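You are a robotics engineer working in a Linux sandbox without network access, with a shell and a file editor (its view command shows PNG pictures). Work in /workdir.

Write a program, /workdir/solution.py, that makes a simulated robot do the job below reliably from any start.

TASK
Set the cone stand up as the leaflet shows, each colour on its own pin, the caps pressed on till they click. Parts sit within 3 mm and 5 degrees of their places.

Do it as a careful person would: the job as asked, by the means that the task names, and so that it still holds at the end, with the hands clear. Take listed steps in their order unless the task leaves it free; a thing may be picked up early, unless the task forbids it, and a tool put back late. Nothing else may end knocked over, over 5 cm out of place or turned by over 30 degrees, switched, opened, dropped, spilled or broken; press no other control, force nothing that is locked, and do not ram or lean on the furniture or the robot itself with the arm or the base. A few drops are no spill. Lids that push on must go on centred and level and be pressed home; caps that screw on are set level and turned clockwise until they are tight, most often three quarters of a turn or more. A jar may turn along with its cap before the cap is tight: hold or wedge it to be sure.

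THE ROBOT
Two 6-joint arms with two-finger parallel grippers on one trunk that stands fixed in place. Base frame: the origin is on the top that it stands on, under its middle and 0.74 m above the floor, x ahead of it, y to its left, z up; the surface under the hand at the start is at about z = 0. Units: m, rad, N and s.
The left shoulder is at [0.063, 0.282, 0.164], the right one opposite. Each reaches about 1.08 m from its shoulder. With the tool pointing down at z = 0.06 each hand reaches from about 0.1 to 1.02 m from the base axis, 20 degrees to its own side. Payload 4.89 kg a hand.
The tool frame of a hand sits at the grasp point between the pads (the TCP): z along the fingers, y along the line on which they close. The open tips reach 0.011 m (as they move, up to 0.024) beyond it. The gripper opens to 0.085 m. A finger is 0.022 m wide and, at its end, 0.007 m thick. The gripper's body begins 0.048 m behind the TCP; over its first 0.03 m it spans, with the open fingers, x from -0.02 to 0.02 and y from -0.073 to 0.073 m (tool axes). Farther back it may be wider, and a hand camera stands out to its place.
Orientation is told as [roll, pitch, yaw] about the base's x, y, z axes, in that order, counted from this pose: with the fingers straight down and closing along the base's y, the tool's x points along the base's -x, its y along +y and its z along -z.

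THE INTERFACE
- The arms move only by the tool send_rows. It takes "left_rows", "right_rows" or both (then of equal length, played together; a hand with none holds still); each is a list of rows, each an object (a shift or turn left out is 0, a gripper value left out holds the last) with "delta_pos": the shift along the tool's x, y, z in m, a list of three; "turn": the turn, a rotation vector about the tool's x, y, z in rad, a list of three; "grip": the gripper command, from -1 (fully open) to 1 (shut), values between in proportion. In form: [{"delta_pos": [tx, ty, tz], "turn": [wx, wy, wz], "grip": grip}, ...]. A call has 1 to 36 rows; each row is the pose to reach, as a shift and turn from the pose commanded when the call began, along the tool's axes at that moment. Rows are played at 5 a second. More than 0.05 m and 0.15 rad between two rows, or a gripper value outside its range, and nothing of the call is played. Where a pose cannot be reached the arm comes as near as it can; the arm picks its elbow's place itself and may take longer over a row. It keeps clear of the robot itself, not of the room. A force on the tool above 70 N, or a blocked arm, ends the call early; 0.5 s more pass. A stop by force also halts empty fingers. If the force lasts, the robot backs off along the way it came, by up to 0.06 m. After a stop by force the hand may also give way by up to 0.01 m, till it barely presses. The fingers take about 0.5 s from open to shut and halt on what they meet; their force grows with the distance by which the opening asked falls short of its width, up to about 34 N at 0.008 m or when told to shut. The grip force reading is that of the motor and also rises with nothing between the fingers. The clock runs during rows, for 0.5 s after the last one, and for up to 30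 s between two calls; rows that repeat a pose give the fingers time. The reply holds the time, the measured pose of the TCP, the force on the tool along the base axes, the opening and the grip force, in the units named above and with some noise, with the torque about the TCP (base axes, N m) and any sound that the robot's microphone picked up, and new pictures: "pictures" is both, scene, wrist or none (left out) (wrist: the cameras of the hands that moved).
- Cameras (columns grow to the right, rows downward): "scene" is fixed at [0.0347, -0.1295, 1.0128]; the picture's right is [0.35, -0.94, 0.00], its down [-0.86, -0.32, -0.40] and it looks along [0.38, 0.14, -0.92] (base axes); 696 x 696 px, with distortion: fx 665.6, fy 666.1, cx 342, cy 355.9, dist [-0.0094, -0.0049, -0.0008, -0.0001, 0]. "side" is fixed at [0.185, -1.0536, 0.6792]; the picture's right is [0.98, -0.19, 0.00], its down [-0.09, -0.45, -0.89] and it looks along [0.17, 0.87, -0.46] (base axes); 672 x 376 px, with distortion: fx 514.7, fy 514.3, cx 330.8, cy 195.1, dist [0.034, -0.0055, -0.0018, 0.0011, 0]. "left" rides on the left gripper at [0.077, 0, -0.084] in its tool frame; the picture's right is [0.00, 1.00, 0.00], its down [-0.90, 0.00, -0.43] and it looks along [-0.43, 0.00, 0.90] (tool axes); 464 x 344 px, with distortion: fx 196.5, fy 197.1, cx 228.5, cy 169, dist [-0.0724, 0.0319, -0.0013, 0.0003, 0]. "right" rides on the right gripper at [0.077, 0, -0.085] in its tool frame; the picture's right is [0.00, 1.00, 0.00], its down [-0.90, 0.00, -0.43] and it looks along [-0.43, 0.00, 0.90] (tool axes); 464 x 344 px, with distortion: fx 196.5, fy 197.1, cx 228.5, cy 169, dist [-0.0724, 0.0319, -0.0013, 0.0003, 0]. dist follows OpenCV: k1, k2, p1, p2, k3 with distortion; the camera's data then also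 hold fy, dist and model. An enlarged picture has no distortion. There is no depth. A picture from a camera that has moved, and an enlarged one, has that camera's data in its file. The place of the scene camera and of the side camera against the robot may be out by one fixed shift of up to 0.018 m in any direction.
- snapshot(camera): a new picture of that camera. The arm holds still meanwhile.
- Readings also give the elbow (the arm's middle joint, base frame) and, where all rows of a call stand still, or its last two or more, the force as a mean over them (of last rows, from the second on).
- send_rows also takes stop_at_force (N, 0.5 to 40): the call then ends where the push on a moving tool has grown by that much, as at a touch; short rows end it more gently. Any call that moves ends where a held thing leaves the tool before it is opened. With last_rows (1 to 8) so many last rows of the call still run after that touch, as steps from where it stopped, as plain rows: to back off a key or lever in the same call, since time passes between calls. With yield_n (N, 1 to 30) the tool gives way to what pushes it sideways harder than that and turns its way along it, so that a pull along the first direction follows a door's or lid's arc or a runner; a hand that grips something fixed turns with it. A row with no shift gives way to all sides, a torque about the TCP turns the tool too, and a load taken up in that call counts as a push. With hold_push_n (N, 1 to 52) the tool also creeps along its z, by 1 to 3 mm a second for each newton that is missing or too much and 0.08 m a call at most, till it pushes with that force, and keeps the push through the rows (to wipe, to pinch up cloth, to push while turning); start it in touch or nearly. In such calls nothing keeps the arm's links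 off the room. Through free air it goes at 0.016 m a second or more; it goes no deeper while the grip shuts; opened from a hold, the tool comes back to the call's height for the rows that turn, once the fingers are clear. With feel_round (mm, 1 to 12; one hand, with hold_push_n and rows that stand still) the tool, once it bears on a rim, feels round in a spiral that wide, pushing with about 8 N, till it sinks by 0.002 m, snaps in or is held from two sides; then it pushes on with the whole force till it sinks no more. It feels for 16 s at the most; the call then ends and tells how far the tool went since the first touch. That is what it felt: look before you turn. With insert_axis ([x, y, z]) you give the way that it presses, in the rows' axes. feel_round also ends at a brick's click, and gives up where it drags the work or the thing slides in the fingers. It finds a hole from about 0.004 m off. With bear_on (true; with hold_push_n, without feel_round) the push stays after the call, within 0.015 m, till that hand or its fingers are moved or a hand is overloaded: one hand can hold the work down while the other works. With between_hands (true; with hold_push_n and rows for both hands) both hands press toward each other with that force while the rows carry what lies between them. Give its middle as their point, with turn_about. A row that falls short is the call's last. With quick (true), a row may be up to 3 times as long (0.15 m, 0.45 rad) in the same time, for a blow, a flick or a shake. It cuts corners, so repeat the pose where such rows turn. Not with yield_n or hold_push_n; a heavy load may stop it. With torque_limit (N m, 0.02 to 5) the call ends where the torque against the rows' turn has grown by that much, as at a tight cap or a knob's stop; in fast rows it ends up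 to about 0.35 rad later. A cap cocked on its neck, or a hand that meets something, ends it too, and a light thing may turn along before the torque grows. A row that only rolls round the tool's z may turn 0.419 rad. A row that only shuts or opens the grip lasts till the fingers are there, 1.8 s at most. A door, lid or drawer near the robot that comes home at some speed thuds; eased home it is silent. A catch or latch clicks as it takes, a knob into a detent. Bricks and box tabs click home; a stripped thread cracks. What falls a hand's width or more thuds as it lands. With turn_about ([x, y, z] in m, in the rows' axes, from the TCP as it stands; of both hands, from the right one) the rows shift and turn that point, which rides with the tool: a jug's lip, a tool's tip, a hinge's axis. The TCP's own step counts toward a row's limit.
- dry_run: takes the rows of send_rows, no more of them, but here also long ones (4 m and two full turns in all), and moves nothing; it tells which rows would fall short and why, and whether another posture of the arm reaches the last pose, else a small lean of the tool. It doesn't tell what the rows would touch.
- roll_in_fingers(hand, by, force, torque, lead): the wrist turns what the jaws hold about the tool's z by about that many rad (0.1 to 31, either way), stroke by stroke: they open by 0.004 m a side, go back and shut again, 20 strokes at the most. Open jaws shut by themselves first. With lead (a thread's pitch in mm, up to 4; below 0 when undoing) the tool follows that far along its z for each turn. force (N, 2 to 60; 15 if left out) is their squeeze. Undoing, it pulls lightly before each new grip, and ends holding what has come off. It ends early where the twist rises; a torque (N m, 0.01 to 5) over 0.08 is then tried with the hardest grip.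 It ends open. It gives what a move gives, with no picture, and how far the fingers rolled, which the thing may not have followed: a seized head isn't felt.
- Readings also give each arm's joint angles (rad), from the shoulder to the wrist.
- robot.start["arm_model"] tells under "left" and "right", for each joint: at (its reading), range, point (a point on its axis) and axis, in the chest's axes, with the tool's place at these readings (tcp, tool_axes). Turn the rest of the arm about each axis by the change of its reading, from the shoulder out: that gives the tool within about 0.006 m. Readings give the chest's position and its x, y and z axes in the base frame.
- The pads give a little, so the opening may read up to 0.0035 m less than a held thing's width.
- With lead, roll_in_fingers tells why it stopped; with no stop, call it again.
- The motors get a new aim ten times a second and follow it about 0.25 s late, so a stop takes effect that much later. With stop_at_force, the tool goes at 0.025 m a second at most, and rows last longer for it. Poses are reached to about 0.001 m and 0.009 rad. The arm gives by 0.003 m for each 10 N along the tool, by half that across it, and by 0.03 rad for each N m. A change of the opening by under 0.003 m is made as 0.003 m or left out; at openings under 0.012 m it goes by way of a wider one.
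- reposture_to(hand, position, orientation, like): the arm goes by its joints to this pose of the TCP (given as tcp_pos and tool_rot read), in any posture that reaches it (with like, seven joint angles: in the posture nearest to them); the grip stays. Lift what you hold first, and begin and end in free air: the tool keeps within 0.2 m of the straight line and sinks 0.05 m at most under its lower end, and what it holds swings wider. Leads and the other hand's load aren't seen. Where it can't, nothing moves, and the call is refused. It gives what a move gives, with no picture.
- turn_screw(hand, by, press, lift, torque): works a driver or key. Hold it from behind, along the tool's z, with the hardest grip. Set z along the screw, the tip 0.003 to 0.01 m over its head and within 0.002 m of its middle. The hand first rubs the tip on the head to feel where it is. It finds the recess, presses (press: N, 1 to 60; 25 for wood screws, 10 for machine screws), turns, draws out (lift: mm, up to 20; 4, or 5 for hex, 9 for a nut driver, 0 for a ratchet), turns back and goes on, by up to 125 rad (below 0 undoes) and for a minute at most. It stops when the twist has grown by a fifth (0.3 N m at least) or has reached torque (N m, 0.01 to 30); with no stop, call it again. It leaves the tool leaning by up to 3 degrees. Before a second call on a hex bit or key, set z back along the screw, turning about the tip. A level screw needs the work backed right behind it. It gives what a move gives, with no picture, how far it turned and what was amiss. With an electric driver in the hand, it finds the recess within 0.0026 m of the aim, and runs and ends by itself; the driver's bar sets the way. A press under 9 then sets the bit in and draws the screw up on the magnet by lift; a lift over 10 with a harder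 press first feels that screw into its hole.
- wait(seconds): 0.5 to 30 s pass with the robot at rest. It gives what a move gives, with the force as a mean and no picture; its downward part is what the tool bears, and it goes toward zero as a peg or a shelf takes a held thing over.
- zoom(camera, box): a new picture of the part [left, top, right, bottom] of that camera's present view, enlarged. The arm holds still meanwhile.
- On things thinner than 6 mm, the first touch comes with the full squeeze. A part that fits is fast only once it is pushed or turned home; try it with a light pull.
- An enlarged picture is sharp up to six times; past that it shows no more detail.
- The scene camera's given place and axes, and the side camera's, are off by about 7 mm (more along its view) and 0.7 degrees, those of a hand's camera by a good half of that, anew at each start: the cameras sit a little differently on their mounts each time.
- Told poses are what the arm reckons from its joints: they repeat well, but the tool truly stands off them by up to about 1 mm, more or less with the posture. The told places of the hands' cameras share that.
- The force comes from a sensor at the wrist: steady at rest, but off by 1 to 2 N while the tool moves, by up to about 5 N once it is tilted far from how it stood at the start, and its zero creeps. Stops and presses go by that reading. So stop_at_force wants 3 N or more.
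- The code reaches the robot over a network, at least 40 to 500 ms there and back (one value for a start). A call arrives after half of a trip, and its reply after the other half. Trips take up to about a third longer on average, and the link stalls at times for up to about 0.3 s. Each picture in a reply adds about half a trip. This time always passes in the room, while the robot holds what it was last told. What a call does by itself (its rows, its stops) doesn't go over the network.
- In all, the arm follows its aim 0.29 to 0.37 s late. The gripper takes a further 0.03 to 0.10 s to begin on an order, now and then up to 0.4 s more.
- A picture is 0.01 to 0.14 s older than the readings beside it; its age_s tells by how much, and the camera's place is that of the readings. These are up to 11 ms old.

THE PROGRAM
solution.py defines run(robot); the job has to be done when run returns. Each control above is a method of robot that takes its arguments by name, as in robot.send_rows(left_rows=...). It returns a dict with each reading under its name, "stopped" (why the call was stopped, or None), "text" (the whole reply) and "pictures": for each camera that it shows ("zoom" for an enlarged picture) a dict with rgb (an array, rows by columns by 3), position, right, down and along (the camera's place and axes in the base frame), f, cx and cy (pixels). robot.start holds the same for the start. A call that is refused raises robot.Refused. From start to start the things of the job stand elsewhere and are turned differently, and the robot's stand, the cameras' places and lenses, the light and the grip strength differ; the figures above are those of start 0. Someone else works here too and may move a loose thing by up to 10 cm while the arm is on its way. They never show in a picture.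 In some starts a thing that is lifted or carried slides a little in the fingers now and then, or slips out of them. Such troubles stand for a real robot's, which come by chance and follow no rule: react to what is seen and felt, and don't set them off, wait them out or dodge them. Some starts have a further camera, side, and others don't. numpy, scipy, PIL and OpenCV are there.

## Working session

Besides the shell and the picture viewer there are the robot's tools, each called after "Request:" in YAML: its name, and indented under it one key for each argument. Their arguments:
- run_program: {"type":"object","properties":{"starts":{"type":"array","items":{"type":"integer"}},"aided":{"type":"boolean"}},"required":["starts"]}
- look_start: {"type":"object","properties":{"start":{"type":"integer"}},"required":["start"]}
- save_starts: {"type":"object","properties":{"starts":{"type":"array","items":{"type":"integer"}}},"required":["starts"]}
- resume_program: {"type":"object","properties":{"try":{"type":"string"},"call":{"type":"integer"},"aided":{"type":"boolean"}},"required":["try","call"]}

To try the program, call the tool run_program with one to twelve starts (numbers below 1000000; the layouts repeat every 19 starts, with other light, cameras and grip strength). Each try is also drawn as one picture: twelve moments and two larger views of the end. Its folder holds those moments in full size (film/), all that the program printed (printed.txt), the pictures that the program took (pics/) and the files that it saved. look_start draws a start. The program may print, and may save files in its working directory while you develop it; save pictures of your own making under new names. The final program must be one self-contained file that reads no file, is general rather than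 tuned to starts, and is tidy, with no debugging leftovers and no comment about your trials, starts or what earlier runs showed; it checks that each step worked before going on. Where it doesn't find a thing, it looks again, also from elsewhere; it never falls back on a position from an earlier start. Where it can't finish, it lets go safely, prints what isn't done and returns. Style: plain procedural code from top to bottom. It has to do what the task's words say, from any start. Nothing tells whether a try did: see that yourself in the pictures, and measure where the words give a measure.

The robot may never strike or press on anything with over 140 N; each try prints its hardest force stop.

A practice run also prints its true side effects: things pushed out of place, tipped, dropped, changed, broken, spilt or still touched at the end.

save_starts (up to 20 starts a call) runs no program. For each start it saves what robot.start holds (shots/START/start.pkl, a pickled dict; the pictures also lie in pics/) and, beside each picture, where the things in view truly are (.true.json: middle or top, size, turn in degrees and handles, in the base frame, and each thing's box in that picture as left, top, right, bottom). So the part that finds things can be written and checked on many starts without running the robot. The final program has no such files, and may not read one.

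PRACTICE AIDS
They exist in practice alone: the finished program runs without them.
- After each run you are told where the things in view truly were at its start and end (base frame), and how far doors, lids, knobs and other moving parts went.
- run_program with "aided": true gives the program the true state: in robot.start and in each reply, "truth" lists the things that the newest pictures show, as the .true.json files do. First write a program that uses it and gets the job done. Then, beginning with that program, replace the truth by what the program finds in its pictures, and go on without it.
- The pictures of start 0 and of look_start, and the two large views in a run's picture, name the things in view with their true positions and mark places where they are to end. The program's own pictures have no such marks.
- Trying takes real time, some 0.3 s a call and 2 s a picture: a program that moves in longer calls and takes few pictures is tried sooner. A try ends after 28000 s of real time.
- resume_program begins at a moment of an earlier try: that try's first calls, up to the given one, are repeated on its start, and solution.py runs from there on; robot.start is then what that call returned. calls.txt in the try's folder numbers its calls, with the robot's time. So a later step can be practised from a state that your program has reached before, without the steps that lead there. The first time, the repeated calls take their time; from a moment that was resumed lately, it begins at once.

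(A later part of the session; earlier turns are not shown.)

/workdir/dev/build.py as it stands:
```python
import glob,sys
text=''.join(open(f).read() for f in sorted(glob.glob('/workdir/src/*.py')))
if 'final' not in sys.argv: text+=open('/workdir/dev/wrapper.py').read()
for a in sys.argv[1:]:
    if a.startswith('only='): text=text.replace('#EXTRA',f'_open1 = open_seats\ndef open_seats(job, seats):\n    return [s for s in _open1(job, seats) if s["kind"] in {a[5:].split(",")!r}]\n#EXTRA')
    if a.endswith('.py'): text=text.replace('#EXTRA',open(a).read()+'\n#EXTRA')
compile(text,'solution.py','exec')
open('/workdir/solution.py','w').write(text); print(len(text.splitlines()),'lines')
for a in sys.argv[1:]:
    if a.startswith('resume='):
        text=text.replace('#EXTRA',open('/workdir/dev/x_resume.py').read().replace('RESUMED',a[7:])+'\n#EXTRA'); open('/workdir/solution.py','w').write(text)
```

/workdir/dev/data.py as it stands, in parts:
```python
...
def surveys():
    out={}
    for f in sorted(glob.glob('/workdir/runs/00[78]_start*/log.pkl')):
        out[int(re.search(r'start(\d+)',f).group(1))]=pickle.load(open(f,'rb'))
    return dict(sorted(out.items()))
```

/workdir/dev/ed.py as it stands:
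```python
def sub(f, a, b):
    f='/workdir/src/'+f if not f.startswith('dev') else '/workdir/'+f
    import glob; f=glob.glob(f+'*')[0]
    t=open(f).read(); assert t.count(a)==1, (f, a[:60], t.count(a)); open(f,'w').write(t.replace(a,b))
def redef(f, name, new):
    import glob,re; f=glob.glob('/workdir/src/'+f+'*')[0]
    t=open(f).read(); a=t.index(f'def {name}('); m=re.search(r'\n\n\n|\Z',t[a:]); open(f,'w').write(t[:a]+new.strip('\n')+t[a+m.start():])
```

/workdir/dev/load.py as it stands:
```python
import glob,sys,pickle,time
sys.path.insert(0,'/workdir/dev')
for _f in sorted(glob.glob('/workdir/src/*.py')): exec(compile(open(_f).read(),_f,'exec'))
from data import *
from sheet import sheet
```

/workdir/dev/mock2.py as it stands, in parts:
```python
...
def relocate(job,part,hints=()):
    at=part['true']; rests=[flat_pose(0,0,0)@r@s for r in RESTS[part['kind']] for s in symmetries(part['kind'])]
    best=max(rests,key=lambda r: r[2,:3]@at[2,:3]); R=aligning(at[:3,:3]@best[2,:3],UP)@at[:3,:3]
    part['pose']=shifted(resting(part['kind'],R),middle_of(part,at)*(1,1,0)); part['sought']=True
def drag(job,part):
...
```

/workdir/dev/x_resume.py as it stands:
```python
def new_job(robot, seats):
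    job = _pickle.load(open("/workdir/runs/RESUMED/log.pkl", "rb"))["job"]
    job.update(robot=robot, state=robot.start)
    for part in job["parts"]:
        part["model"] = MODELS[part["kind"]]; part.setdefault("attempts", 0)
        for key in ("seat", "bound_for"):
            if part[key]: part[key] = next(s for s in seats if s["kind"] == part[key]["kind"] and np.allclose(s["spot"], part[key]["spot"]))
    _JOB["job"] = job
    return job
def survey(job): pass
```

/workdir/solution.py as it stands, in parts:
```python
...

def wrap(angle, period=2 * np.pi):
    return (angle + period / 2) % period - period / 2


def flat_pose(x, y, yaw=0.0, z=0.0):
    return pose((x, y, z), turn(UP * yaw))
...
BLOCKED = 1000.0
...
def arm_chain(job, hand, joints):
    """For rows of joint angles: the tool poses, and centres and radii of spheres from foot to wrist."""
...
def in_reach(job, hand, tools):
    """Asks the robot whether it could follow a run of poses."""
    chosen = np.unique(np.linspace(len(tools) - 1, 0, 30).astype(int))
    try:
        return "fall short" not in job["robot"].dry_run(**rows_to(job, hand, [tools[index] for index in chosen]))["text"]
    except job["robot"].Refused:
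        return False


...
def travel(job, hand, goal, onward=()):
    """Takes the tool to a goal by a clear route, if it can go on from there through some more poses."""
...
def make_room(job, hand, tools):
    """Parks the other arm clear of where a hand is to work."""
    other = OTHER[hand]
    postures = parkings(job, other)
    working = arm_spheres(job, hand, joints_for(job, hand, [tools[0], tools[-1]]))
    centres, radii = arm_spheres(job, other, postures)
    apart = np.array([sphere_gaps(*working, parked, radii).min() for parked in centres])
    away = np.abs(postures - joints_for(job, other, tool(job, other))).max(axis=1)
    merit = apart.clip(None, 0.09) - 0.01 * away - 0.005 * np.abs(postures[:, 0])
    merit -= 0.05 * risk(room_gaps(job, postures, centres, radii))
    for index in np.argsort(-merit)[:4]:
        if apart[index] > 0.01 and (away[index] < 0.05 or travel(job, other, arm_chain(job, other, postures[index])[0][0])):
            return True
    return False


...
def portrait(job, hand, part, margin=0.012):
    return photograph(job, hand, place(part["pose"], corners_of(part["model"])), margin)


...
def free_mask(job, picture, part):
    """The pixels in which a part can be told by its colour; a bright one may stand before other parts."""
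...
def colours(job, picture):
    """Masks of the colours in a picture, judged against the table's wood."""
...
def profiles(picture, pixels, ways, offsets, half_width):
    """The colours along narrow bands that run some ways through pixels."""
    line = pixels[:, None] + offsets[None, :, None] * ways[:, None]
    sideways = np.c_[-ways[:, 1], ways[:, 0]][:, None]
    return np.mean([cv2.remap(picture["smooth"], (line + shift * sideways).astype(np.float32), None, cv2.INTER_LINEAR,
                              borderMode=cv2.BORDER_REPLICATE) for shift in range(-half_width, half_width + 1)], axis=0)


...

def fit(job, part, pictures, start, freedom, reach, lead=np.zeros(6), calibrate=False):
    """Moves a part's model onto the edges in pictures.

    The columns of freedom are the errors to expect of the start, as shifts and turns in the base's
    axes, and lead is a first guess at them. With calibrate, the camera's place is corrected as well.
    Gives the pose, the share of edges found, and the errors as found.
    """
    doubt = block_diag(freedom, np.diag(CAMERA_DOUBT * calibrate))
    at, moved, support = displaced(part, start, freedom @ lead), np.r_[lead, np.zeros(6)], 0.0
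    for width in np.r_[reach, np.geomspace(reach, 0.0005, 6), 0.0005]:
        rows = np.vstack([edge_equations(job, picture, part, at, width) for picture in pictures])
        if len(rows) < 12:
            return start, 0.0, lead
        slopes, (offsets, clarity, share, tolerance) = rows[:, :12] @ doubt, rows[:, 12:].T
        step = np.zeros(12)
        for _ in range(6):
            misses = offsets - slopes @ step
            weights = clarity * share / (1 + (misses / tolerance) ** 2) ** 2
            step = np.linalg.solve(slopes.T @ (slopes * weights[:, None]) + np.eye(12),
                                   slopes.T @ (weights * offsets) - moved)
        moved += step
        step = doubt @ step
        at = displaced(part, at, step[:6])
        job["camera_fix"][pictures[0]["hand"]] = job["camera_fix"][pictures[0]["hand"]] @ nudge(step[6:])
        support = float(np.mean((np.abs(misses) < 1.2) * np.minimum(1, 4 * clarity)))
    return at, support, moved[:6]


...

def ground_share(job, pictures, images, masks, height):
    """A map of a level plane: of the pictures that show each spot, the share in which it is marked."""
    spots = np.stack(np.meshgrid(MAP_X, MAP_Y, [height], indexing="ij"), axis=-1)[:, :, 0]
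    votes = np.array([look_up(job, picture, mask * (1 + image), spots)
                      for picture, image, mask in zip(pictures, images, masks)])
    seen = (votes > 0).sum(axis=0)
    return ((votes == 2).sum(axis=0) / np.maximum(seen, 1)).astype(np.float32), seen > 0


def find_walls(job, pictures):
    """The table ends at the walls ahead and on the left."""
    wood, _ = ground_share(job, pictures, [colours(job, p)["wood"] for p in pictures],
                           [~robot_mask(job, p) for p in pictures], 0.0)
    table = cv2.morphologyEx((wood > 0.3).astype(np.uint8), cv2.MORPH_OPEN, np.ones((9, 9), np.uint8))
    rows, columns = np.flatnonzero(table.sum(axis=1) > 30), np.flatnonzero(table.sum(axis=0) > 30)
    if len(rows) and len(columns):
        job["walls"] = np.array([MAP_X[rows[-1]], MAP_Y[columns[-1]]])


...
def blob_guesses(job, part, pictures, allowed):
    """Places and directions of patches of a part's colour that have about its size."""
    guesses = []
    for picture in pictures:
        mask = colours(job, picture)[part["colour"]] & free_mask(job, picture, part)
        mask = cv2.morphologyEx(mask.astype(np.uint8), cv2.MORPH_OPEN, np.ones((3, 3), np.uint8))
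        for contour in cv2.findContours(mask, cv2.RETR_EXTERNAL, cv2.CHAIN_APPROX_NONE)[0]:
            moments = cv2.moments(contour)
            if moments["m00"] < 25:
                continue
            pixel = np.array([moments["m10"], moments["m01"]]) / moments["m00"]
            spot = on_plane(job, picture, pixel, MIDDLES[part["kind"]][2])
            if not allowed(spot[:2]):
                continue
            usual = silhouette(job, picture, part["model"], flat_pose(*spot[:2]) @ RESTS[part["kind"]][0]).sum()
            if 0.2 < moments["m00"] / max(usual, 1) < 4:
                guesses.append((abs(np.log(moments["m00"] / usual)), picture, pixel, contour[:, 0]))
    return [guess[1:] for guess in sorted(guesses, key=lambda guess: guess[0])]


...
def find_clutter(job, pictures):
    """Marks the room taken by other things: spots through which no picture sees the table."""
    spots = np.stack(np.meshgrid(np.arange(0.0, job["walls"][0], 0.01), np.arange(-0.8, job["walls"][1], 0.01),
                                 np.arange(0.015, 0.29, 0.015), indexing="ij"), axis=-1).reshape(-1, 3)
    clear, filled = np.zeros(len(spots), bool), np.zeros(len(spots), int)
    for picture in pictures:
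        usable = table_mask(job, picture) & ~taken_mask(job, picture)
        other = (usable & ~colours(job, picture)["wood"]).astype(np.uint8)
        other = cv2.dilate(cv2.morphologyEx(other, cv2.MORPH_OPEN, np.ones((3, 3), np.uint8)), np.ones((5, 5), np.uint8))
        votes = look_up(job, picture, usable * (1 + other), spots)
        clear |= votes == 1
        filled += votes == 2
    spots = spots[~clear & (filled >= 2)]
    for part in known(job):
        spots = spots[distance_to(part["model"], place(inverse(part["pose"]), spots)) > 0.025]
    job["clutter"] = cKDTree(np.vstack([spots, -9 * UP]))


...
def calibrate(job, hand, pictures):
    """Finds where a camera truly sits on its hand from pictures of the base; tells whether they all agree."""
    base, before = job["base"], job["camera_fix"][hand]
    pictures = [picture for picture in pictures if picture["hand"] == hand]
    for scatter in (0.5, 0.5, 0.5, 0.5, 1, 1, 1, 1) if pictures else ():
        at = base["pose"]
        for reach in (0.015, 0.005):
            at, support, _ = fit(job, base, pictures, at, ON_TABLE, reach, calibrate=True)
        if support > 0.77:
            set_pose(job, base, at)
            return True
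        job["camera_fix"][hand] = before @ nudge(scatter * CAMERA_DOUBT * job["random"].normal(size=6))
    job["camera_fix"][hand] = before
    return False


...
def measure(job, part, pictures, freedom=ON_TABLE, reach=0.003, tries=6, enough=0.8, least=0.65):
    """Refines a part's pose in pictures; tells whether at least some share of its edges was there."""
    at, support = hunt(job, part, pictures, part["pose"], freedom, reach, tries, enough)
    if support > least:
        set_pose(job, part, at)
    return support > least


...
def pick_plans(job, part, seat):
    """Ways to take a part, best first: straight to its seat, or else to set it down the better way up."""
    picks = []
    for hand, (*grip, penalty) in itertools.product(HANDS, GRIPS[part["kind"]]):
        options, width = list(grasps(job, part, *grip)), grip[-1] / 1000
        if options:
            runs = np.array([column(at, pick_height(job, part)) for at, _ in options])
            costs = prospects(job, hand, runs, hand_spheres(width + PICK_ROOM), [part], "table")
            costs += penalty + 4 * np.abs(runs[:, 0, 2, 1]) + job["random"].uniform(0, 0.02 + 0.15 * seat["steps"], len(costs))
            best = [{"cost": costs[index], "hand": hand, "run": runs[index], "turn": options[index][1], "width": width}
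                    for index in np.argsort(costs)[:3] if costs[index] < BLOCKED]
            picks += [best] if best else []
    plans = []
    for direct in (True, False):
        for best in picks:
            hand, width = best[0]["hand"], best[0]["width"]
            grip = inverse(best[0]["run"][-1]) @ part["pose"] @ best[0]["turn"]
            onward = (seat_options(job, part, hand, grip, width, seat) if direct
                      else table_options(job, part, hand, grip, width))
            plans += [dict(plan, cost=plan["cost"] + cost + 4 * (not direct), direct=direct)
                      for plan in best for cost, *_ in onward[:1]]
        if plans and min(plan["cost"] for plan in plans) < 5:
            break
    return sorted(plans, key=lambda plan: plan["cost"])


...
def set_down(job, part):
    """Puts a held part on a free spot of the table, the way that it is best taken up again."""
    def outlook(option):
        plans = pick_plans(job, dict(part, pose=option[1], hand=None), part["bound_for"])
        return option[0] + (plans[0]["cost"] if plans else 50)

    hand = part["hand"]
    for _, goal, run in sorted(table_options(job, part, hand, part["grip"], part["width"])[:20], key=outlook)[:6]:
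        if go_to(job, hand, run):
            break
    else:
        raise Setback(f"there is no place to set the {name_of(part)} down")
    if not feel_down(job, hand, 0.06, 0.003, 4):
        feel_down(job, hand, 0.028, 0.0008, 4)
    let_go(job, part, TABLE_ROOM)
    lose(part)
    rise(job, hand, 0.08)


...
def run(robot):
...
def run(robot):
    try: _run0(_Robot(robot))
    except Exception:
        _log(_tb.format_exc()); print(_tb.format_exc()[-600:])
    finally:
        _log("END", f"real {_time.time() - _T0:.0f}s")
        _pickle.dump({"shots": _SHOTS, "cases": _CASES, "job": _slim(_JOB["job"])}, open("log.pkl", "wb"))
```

```bash
cd /workdir && sed -i "s/; part\['sought'\]=True//" dev/mock2.py && python3 dev/build.py final && python3 - <<'E'
import ast,re,collections
src=open('solution.py').read(); t=ast.parse(src)
names=collections.Counter(n.id for n in ast.walk(t) if isinstance(n,ast.Name) and isinstance(n.ctx,ast.Load))
top=[n.name for n in t.body if isinstance(n,(ast.FunctionDef,ast.ClassDef))]+[x.id for n in t.body if isinstance(n,ast.Assign) for tg in n.targets for x in ast.walk(tg) if isinstance(x,ast.Name)]
print('unused',[n for n in top if not names[n]])
for f in ast.walk(t):
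    if isinstance(f,ast.FunctionDef):
        st={n.id for n in ast.walk(f) if isinstance(n,ast.Name) and isinstance(n.ctx,ast.Store)}|{a.arg for a in f.args.args}
        ld={n.id for n in ast.walk(f) if isinstance(n,ast.Name) and isinstance(n.ctx,ast.Load)}
        if st&set(top): print('shadow',f.name,st&set(top))
        if st-ld-{'_'}: print('unused local',f.name,st-ld-{'_'})
        d=f.args.defaults
        if d:
            calls=[c for c in ast.walk(t) if isinstance(c,ast.Call) and isinstance(c.func,ast.Name) and c.func.id==f.name]
            for i,a in list(enumerate(f.args.args))[-len(d):]:
                if not any(len(c.args)>i or any(k.arg==a.arg for k in c.keywords) or any(isinstance(x,ast.Starred) for x in c.args) for c in calls): print('default never overridden',f.name,a.arg)
for i,l in enumerate(src.splitlines(),1):
    if len(l)>120: print(i,len(l),l.strip()[:150])
print(len(src.splitlines()), [ (k,v) for k,v in collections.Counter(re.findall(r'(?:job|part|seat|picture)\["(\w+)"\]',src)).items() if v<2])
E
grep -n "#" solution.py | grep -v "# ------" | cut -c1-170
```

```text
1996 lines
unused ['wrap']
default never overridden wrap period
shadow profiles {'line'}
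shadow fit {'calibrate'}
shadow seat_options {'run'}
shadow drag {'run'}
shadow set_down {'run'}
unused local set_down {'goal'}
shadow insert {'run'}
shadow press {'run'}
233 122 hidden |= np.where(rate < 0, meet, 0).max(axis=1).clip(0) < np.where(rate >= 0, meet, 1).min(axis=1).clip(None, 1)
672 121 return "fall short" not in job["robot"].dry_run(**rows_to(job, hand, [tools[index] for index in chosen]))["text"]
752 124 if apart[index] > 0.01 and (away[index] < 0.05 or travel(job, other, arm_chain(job, other, postures[index])[0][0])):
832 131 pixels = cv2.projectPoints(rays, np.zeros(3), np.zeros(3), matrix, np.asarray(lens.get("dist", [0.0] * 5), float))[0][:, 0]
1168 128 if (floor and not on_plate) or any(index == done and np.linalg.norm(spot - other) < 0.008 for done, other in tried):
1235 121 other = cv2.dilate(cv2.morphologyEx(other, cv2.MORPH_OPEN, np.ones((3, 3), np.uint8)), np.ones((5, 5), np.uint8))
1622 127 costs += penalty + 4 * np.abs(runs[:, 0, 2, 1]) + job["random"].uniform(0, 0.02 + 0.15 * seat["steps"], len(costs))
1670 121 plans += [(costs[index], hand, runs[index]) for index in np.argsort(costs)[:2] if costs[index] < BLOCKED / 2]
1831 121 if not measure(job, part, [portrait(job, hand, part)], np.diag([0.001, 0.001, 0.002, 0.015, 0.015, 0.03]), tries=12):
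1996 [('told', 1), ('arms', 1), ('spot', 1), ('bound_for', 1)]
258:# Each part's z is up once assembled, with the origin in the middle of its underside.
279:# Spheres (x, y, z, radius in mm) that enclose a part while it is carried.
308:# The ways in which each part can rest, the usual one first.
320:# The robot's own camera post.
388:# An arm's spheres run from its foot to its load; these are the indices at which its sections begin.
775:# Log of red and of blue over green, counted from the table's wood: lowest and highest.
1064:        if part["kind"] == "guide":  # Its steep faces take on the table's colour.
1079:# Length, width and height of the flat pale top by which a part is found.
1202:            alike = support - 0.2  # Upright, it mirrors the table, so its colour tells nothing.
1465:# The height of a part's underside once it is home, and how far it travels on its pin or in its socket.
1472:# How much wider than a part the fingers open to take it, to leave it at its seat, and to leave it on the table.
1481:# Ways to hold a part: the hand's lean and yaw on it in degrees, the height of the pads on its axis,
1482:# their overlap and the width between them in mm, and a penalty. The later ones suit fallen parts.
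1657:    own[:12, 3] -= 0.002  # The fingertips feel their way, so they may brush what stands beside the part.
```

```bash
cd /workdir && python3 - <<'E'
exec(open('/workdir/dev/ed.py').read())
import re,glob
sub('10','''def wrap(angle, period=2 * np.pi):
    return (angle + period / 2) % period - period / 2


''','')
sub('50','    line = pixels[:, None] + offsets','    band = pixels[:, None] + offsets')
sub('50','''    return np.mean([cv2.remap(picture["smooth"], (line + shift * sideways).astype(np.float32), None, cv2.INTER_LINEAR,
                              borderMode=cv2.BORDER_REPLICATE) for shift in range(-half_width, half_width + 1)], axis=0)
''','''    strands = [(band + shift * sideways).astype(np.float32) for shift in range(-half_width, half_width + 1)]
    return np.mean([cv2.remap(picture["smooth"], strand, None, cv2.INTER_LINEAR, borderMode=cv2.BORDER_REPLICATE)
                    for strand in strands], axis=0)
''')
sub('50','lead=np.zeros(6), calibrate=False','lead=np.zeros(6), calibrating=False')
sub('50',"With calibrate, the camera's","When calibrating, the camera's")
sub('50','CAMERA_DOUBT * calibrate)','CAMERA_DOUBT * calibrating)')
sub('60','calibrate=True','calibrating=True')
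sub('20','''        hidden |= np.where(rate < 0, meet, 0).max(axis=1).clip(0) < np.where(rate >= 0, meet, 1).min(axis=1).clip(None, 1)
''','''        enters, leaves = np.where(rate < 0, meet, 0).max(axis=1), np.where(rate >= 0, meet, 1).min(axis=1)
        hidden |= enters.clip(0) < leaves.clip(None, 1)
''')
sub('45','''    chosen = np.unique(np.linspace(len(tools) - 1, 0, 30).astype(int))
''','''    chosen = [tools[index] for index in np.unique(np.linspace(len(tools) - 1, 0, 30).astype(int))]
''')
sub('45','[tools[index] for index in chosen]))["text"]','chosen))["text"]')
sub('45','''    for index in np.argsort(-merit)[:4]:
        if apart[index] > 0.01 and (away[index] < 0.05 or travel(job, other, arm_chain(job, other, postures[index])[0][0])):
            return True
    return False
''','''    goals = arm_chain(job, other, postures)[0]
    return any(apart[index] > 0.01 and (away[index] < 0.05 or travel(job, other, goals[index]))
               for index in np.argsort(-merit)[:4])
''')
sub('50','''        pixels = cv2.projectPoints(rays, np.zeros(3), np.zeros(3), matrix, np.asarray(lens.get("dist", [0.0] * 5), float))[0][:, 0]
''','''        distortion = np.asarray(lens.get("dist", np.zeros(5)), float)
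        pixels = cv2.projectPoints(rays, np.zeros(3), np.zeros(3), matrix, distortion)[0][:, 0]
''')
sub('55','''            if (floor and not on_plate) or any(index == done and np.linalg.norm(spot - other) < 0.008 for done, other in tried):
''','''            repeated = any(index == done and np.linalg.norm(spot - other) < 0.008 for done, other in tried)
            if repeated or (floor and not on_plate):
''')
sub('55','''        other = (usable & ~colours(job, picture)["wood"]).astype(np.uint8)
        other = cv2.dilate(cv2.morphologyEx(other, cv2.MORPH_OPEN, np.ones((3, 3), np.uint8)), np.ones((5, 5), np.uint8))
''','''        other = cv2.dilate(despeckled(usable & ~colours(job, picture)["wood"], 3), np.ones((5, 5), np.uint8))
''')
sub('55','''        mask = colours(job, picture)[part["colour"]] & free_mask(job, picture, part)
        mask = cv2.morphologyEx(mask.astype(np.uint8), cv2.MORPH_OPEN, np.ones((3, 3), np.uint8))
''','''        mask = despeckled(colours(job, picture)[part["colour"]] & free_mask(job, picture, part), 3)
''')
sub('55','''    table = cv2.morphologyEx((wood > 0.3).astype(np.uint8), cv2.MORPH_OPEN, np.ones((9, 9), np.uint8))
''','''    table = despeckled(wood > 0.3, 9)
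''')
sub('55','''def ground_share(''','''def despeckled(mask, size):
    """A mask without the patches that are narrower than a size."""
    return cv2.morphologyEx(mask.astype(np.uint8), cv2.MORPH_OPEN, np.ones((size, size), np.uint8))


def ground_share(''')
sub('65','''            costs += penalty + 4 * np.abs(runs[:, 0, 2, 1]) + job["random"].uniform(0, 0.02 + 0.15 * seat["steps"], len(costs))
''','''            costs += penalty + 4 * np.abs(runs[:, 0, 2, 1]) + job["random"].uniform(0, variety, len(costs))
''')
sub('65','''    picks = []
    for hand, (*grip''','''    picks, variety = [], 0.02 + 0.15 * seat["steps"]
    for hand, (*grip''')
sub('65','''            plans += [(costs[index], hand, runs[index]) for index in np.argsort(costs)[:2] if costs[index] < BLOCKED / 2]
''','''            plans += [(costs[index], hand, runs[index])
                      for index in np.argsort(costs)[:2] if costs[index] < BLOCKED / 2]
''')
sub('70','''    if not measure(job, part, [portrait(job, hand, part)], np.diag([0.001, 0.001, 0.002, 0.015, 0.015, 0.03]), tries=12):
''','''    freedom = np.diag([0.001, 0.001, 0.002, 0.015, 0.015, 0.03])
    if not measure(job, part, [portrait(job, hand, part)], freedom, tries=12):
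''')
sub('70','for _, goal, run in sorted(table_options','for *_, run in sorted(table_options')
for f in ('65','70'):
    p=glob.glob(f'/workdir/src/{f}_*')[0]; out=[]
    for l in open(p).read().split('\n'):
        if '"""' not in l and not l.strip().startswith('#'): l=re.sub(r'(?<!["\w])run(?!["\w])','course',l)
        out.append(l)
    open(p,'w').write('\n'.join(out))
E
grep -n "course" src/*.py | cut -c1-170; python3 dev/build.py final; awk 'length>120{print FILENAME": "FNR": "length}' solution.py; python3 -m pyflakes solution.py 2>&1 | head; python3 -m pycodestyle --max-line-length=120 solution.py 2>&1 | head -5
OMP_NUM_THREADS=1 python3 - <<'E'
exec(open('/workdir/dev/load.py').read())
print(sorted(set(range(19))-{s%19 for s in surveys()}))
E
```

```text
src/65_planning.py:106:    visited = np.insert(runs, -1, [retreat_from(kind, course[-1]) for course in runs], axis=1)
src/70_handling.py:13:    for _, hand, course in drag_plans(job, part)[:8]:
src/70_handling.py:15:        if go_to(job, hand, course):
src/70_handling.py:20:    if feel_down(job, hand, tool(job, hand)[2, 3] - course[-1, 2, 3] + 0.012, 0.001, 4):
src/70_handling.py:22:        way = line(here, shifted(here, course[-1, :3, 3] - course[-3, :3, 3]), 0.003)
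src/70_handling.py:86:    for *_, course in sorted(table_options(job, part, hand, part["grip"], part["width"])[:20], key=outlook)[:6]:
src/70_handling.py:87:        if go_to(job, hand, course):
src/70_handling.py:166:    for _, symmetry, course in seat_options(job, part, hand, part["grip"], part["width"], seat)[:4]:
src/70_handling.py:167:        if go_to(job, hand, course):
src/70_handling.py:195:    ways = [(cost, hand, course) for hand in HANDS if not load_of(job, hand)
src/70_handling.py:196:            for cost, course in zip(prospects(job, hand, runs, hand_spheres(0), [part]), runs)]
src/70_handling.py:197:    for cost, hand, course in sorted(ways, key=lambda way: way[0])[:4]:
src/70_handling.py:199:        if cost < BLOCKED and go_to(job, hand, course):
src/70_handling.py:205:        settle(job, hand, pose((*middle_of(part)[:2], top[2] + 0.015), course[0, :3, :3]))
2000 lines
python3.13: No module named pyflakes
python3.13: No module named pycodestyle
[18]
```

```bash
cd /workdir && python3 - <<'E'
import cv2,glob,numpy as np
fs=sorted(glob.glob('runs/025_start75/pics/0*_zoom.png'))[:3]+['runs/025_start75/pics/000_left.png']
ims=[cv2.resize(cv2.rotate(cv2.imread(f),cv2.ROTATE_180),(696,516),interpolation=cv2.INTER_CUBIC) for f in fs]
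cv2.imwrite('view/a.png',np.vstack([np.hstack(ims[:2]),np.hstack(ims[2:])]))
E
```

```text
(no output)
```

View /workdir/view/a.png

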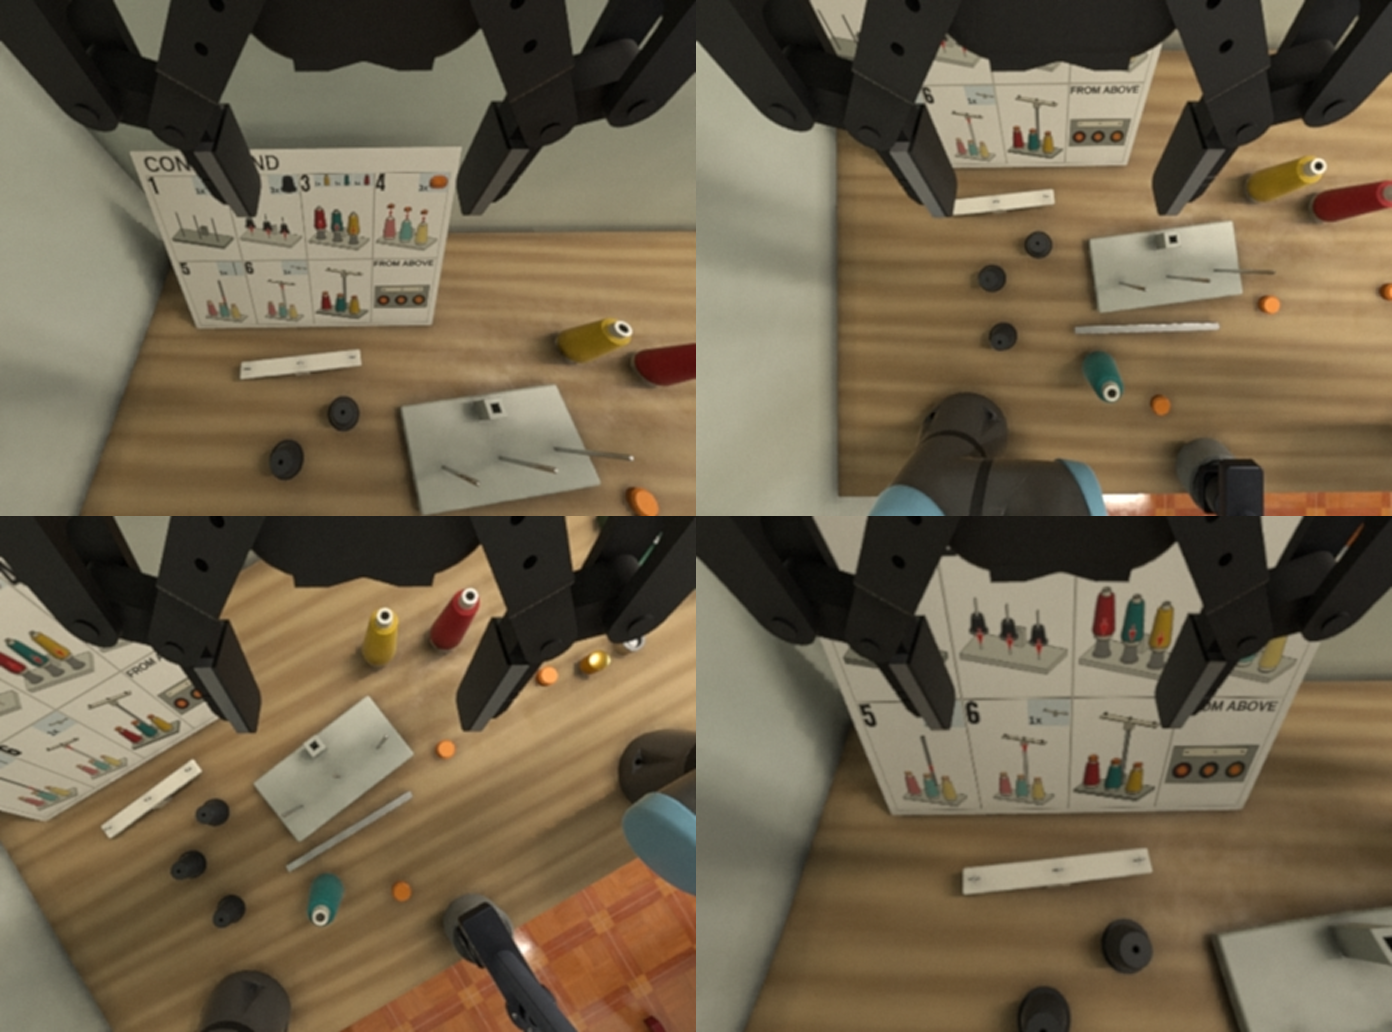

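```bash
cd /workdir && python3 dev/build.py
```

```text
2106 lines
```

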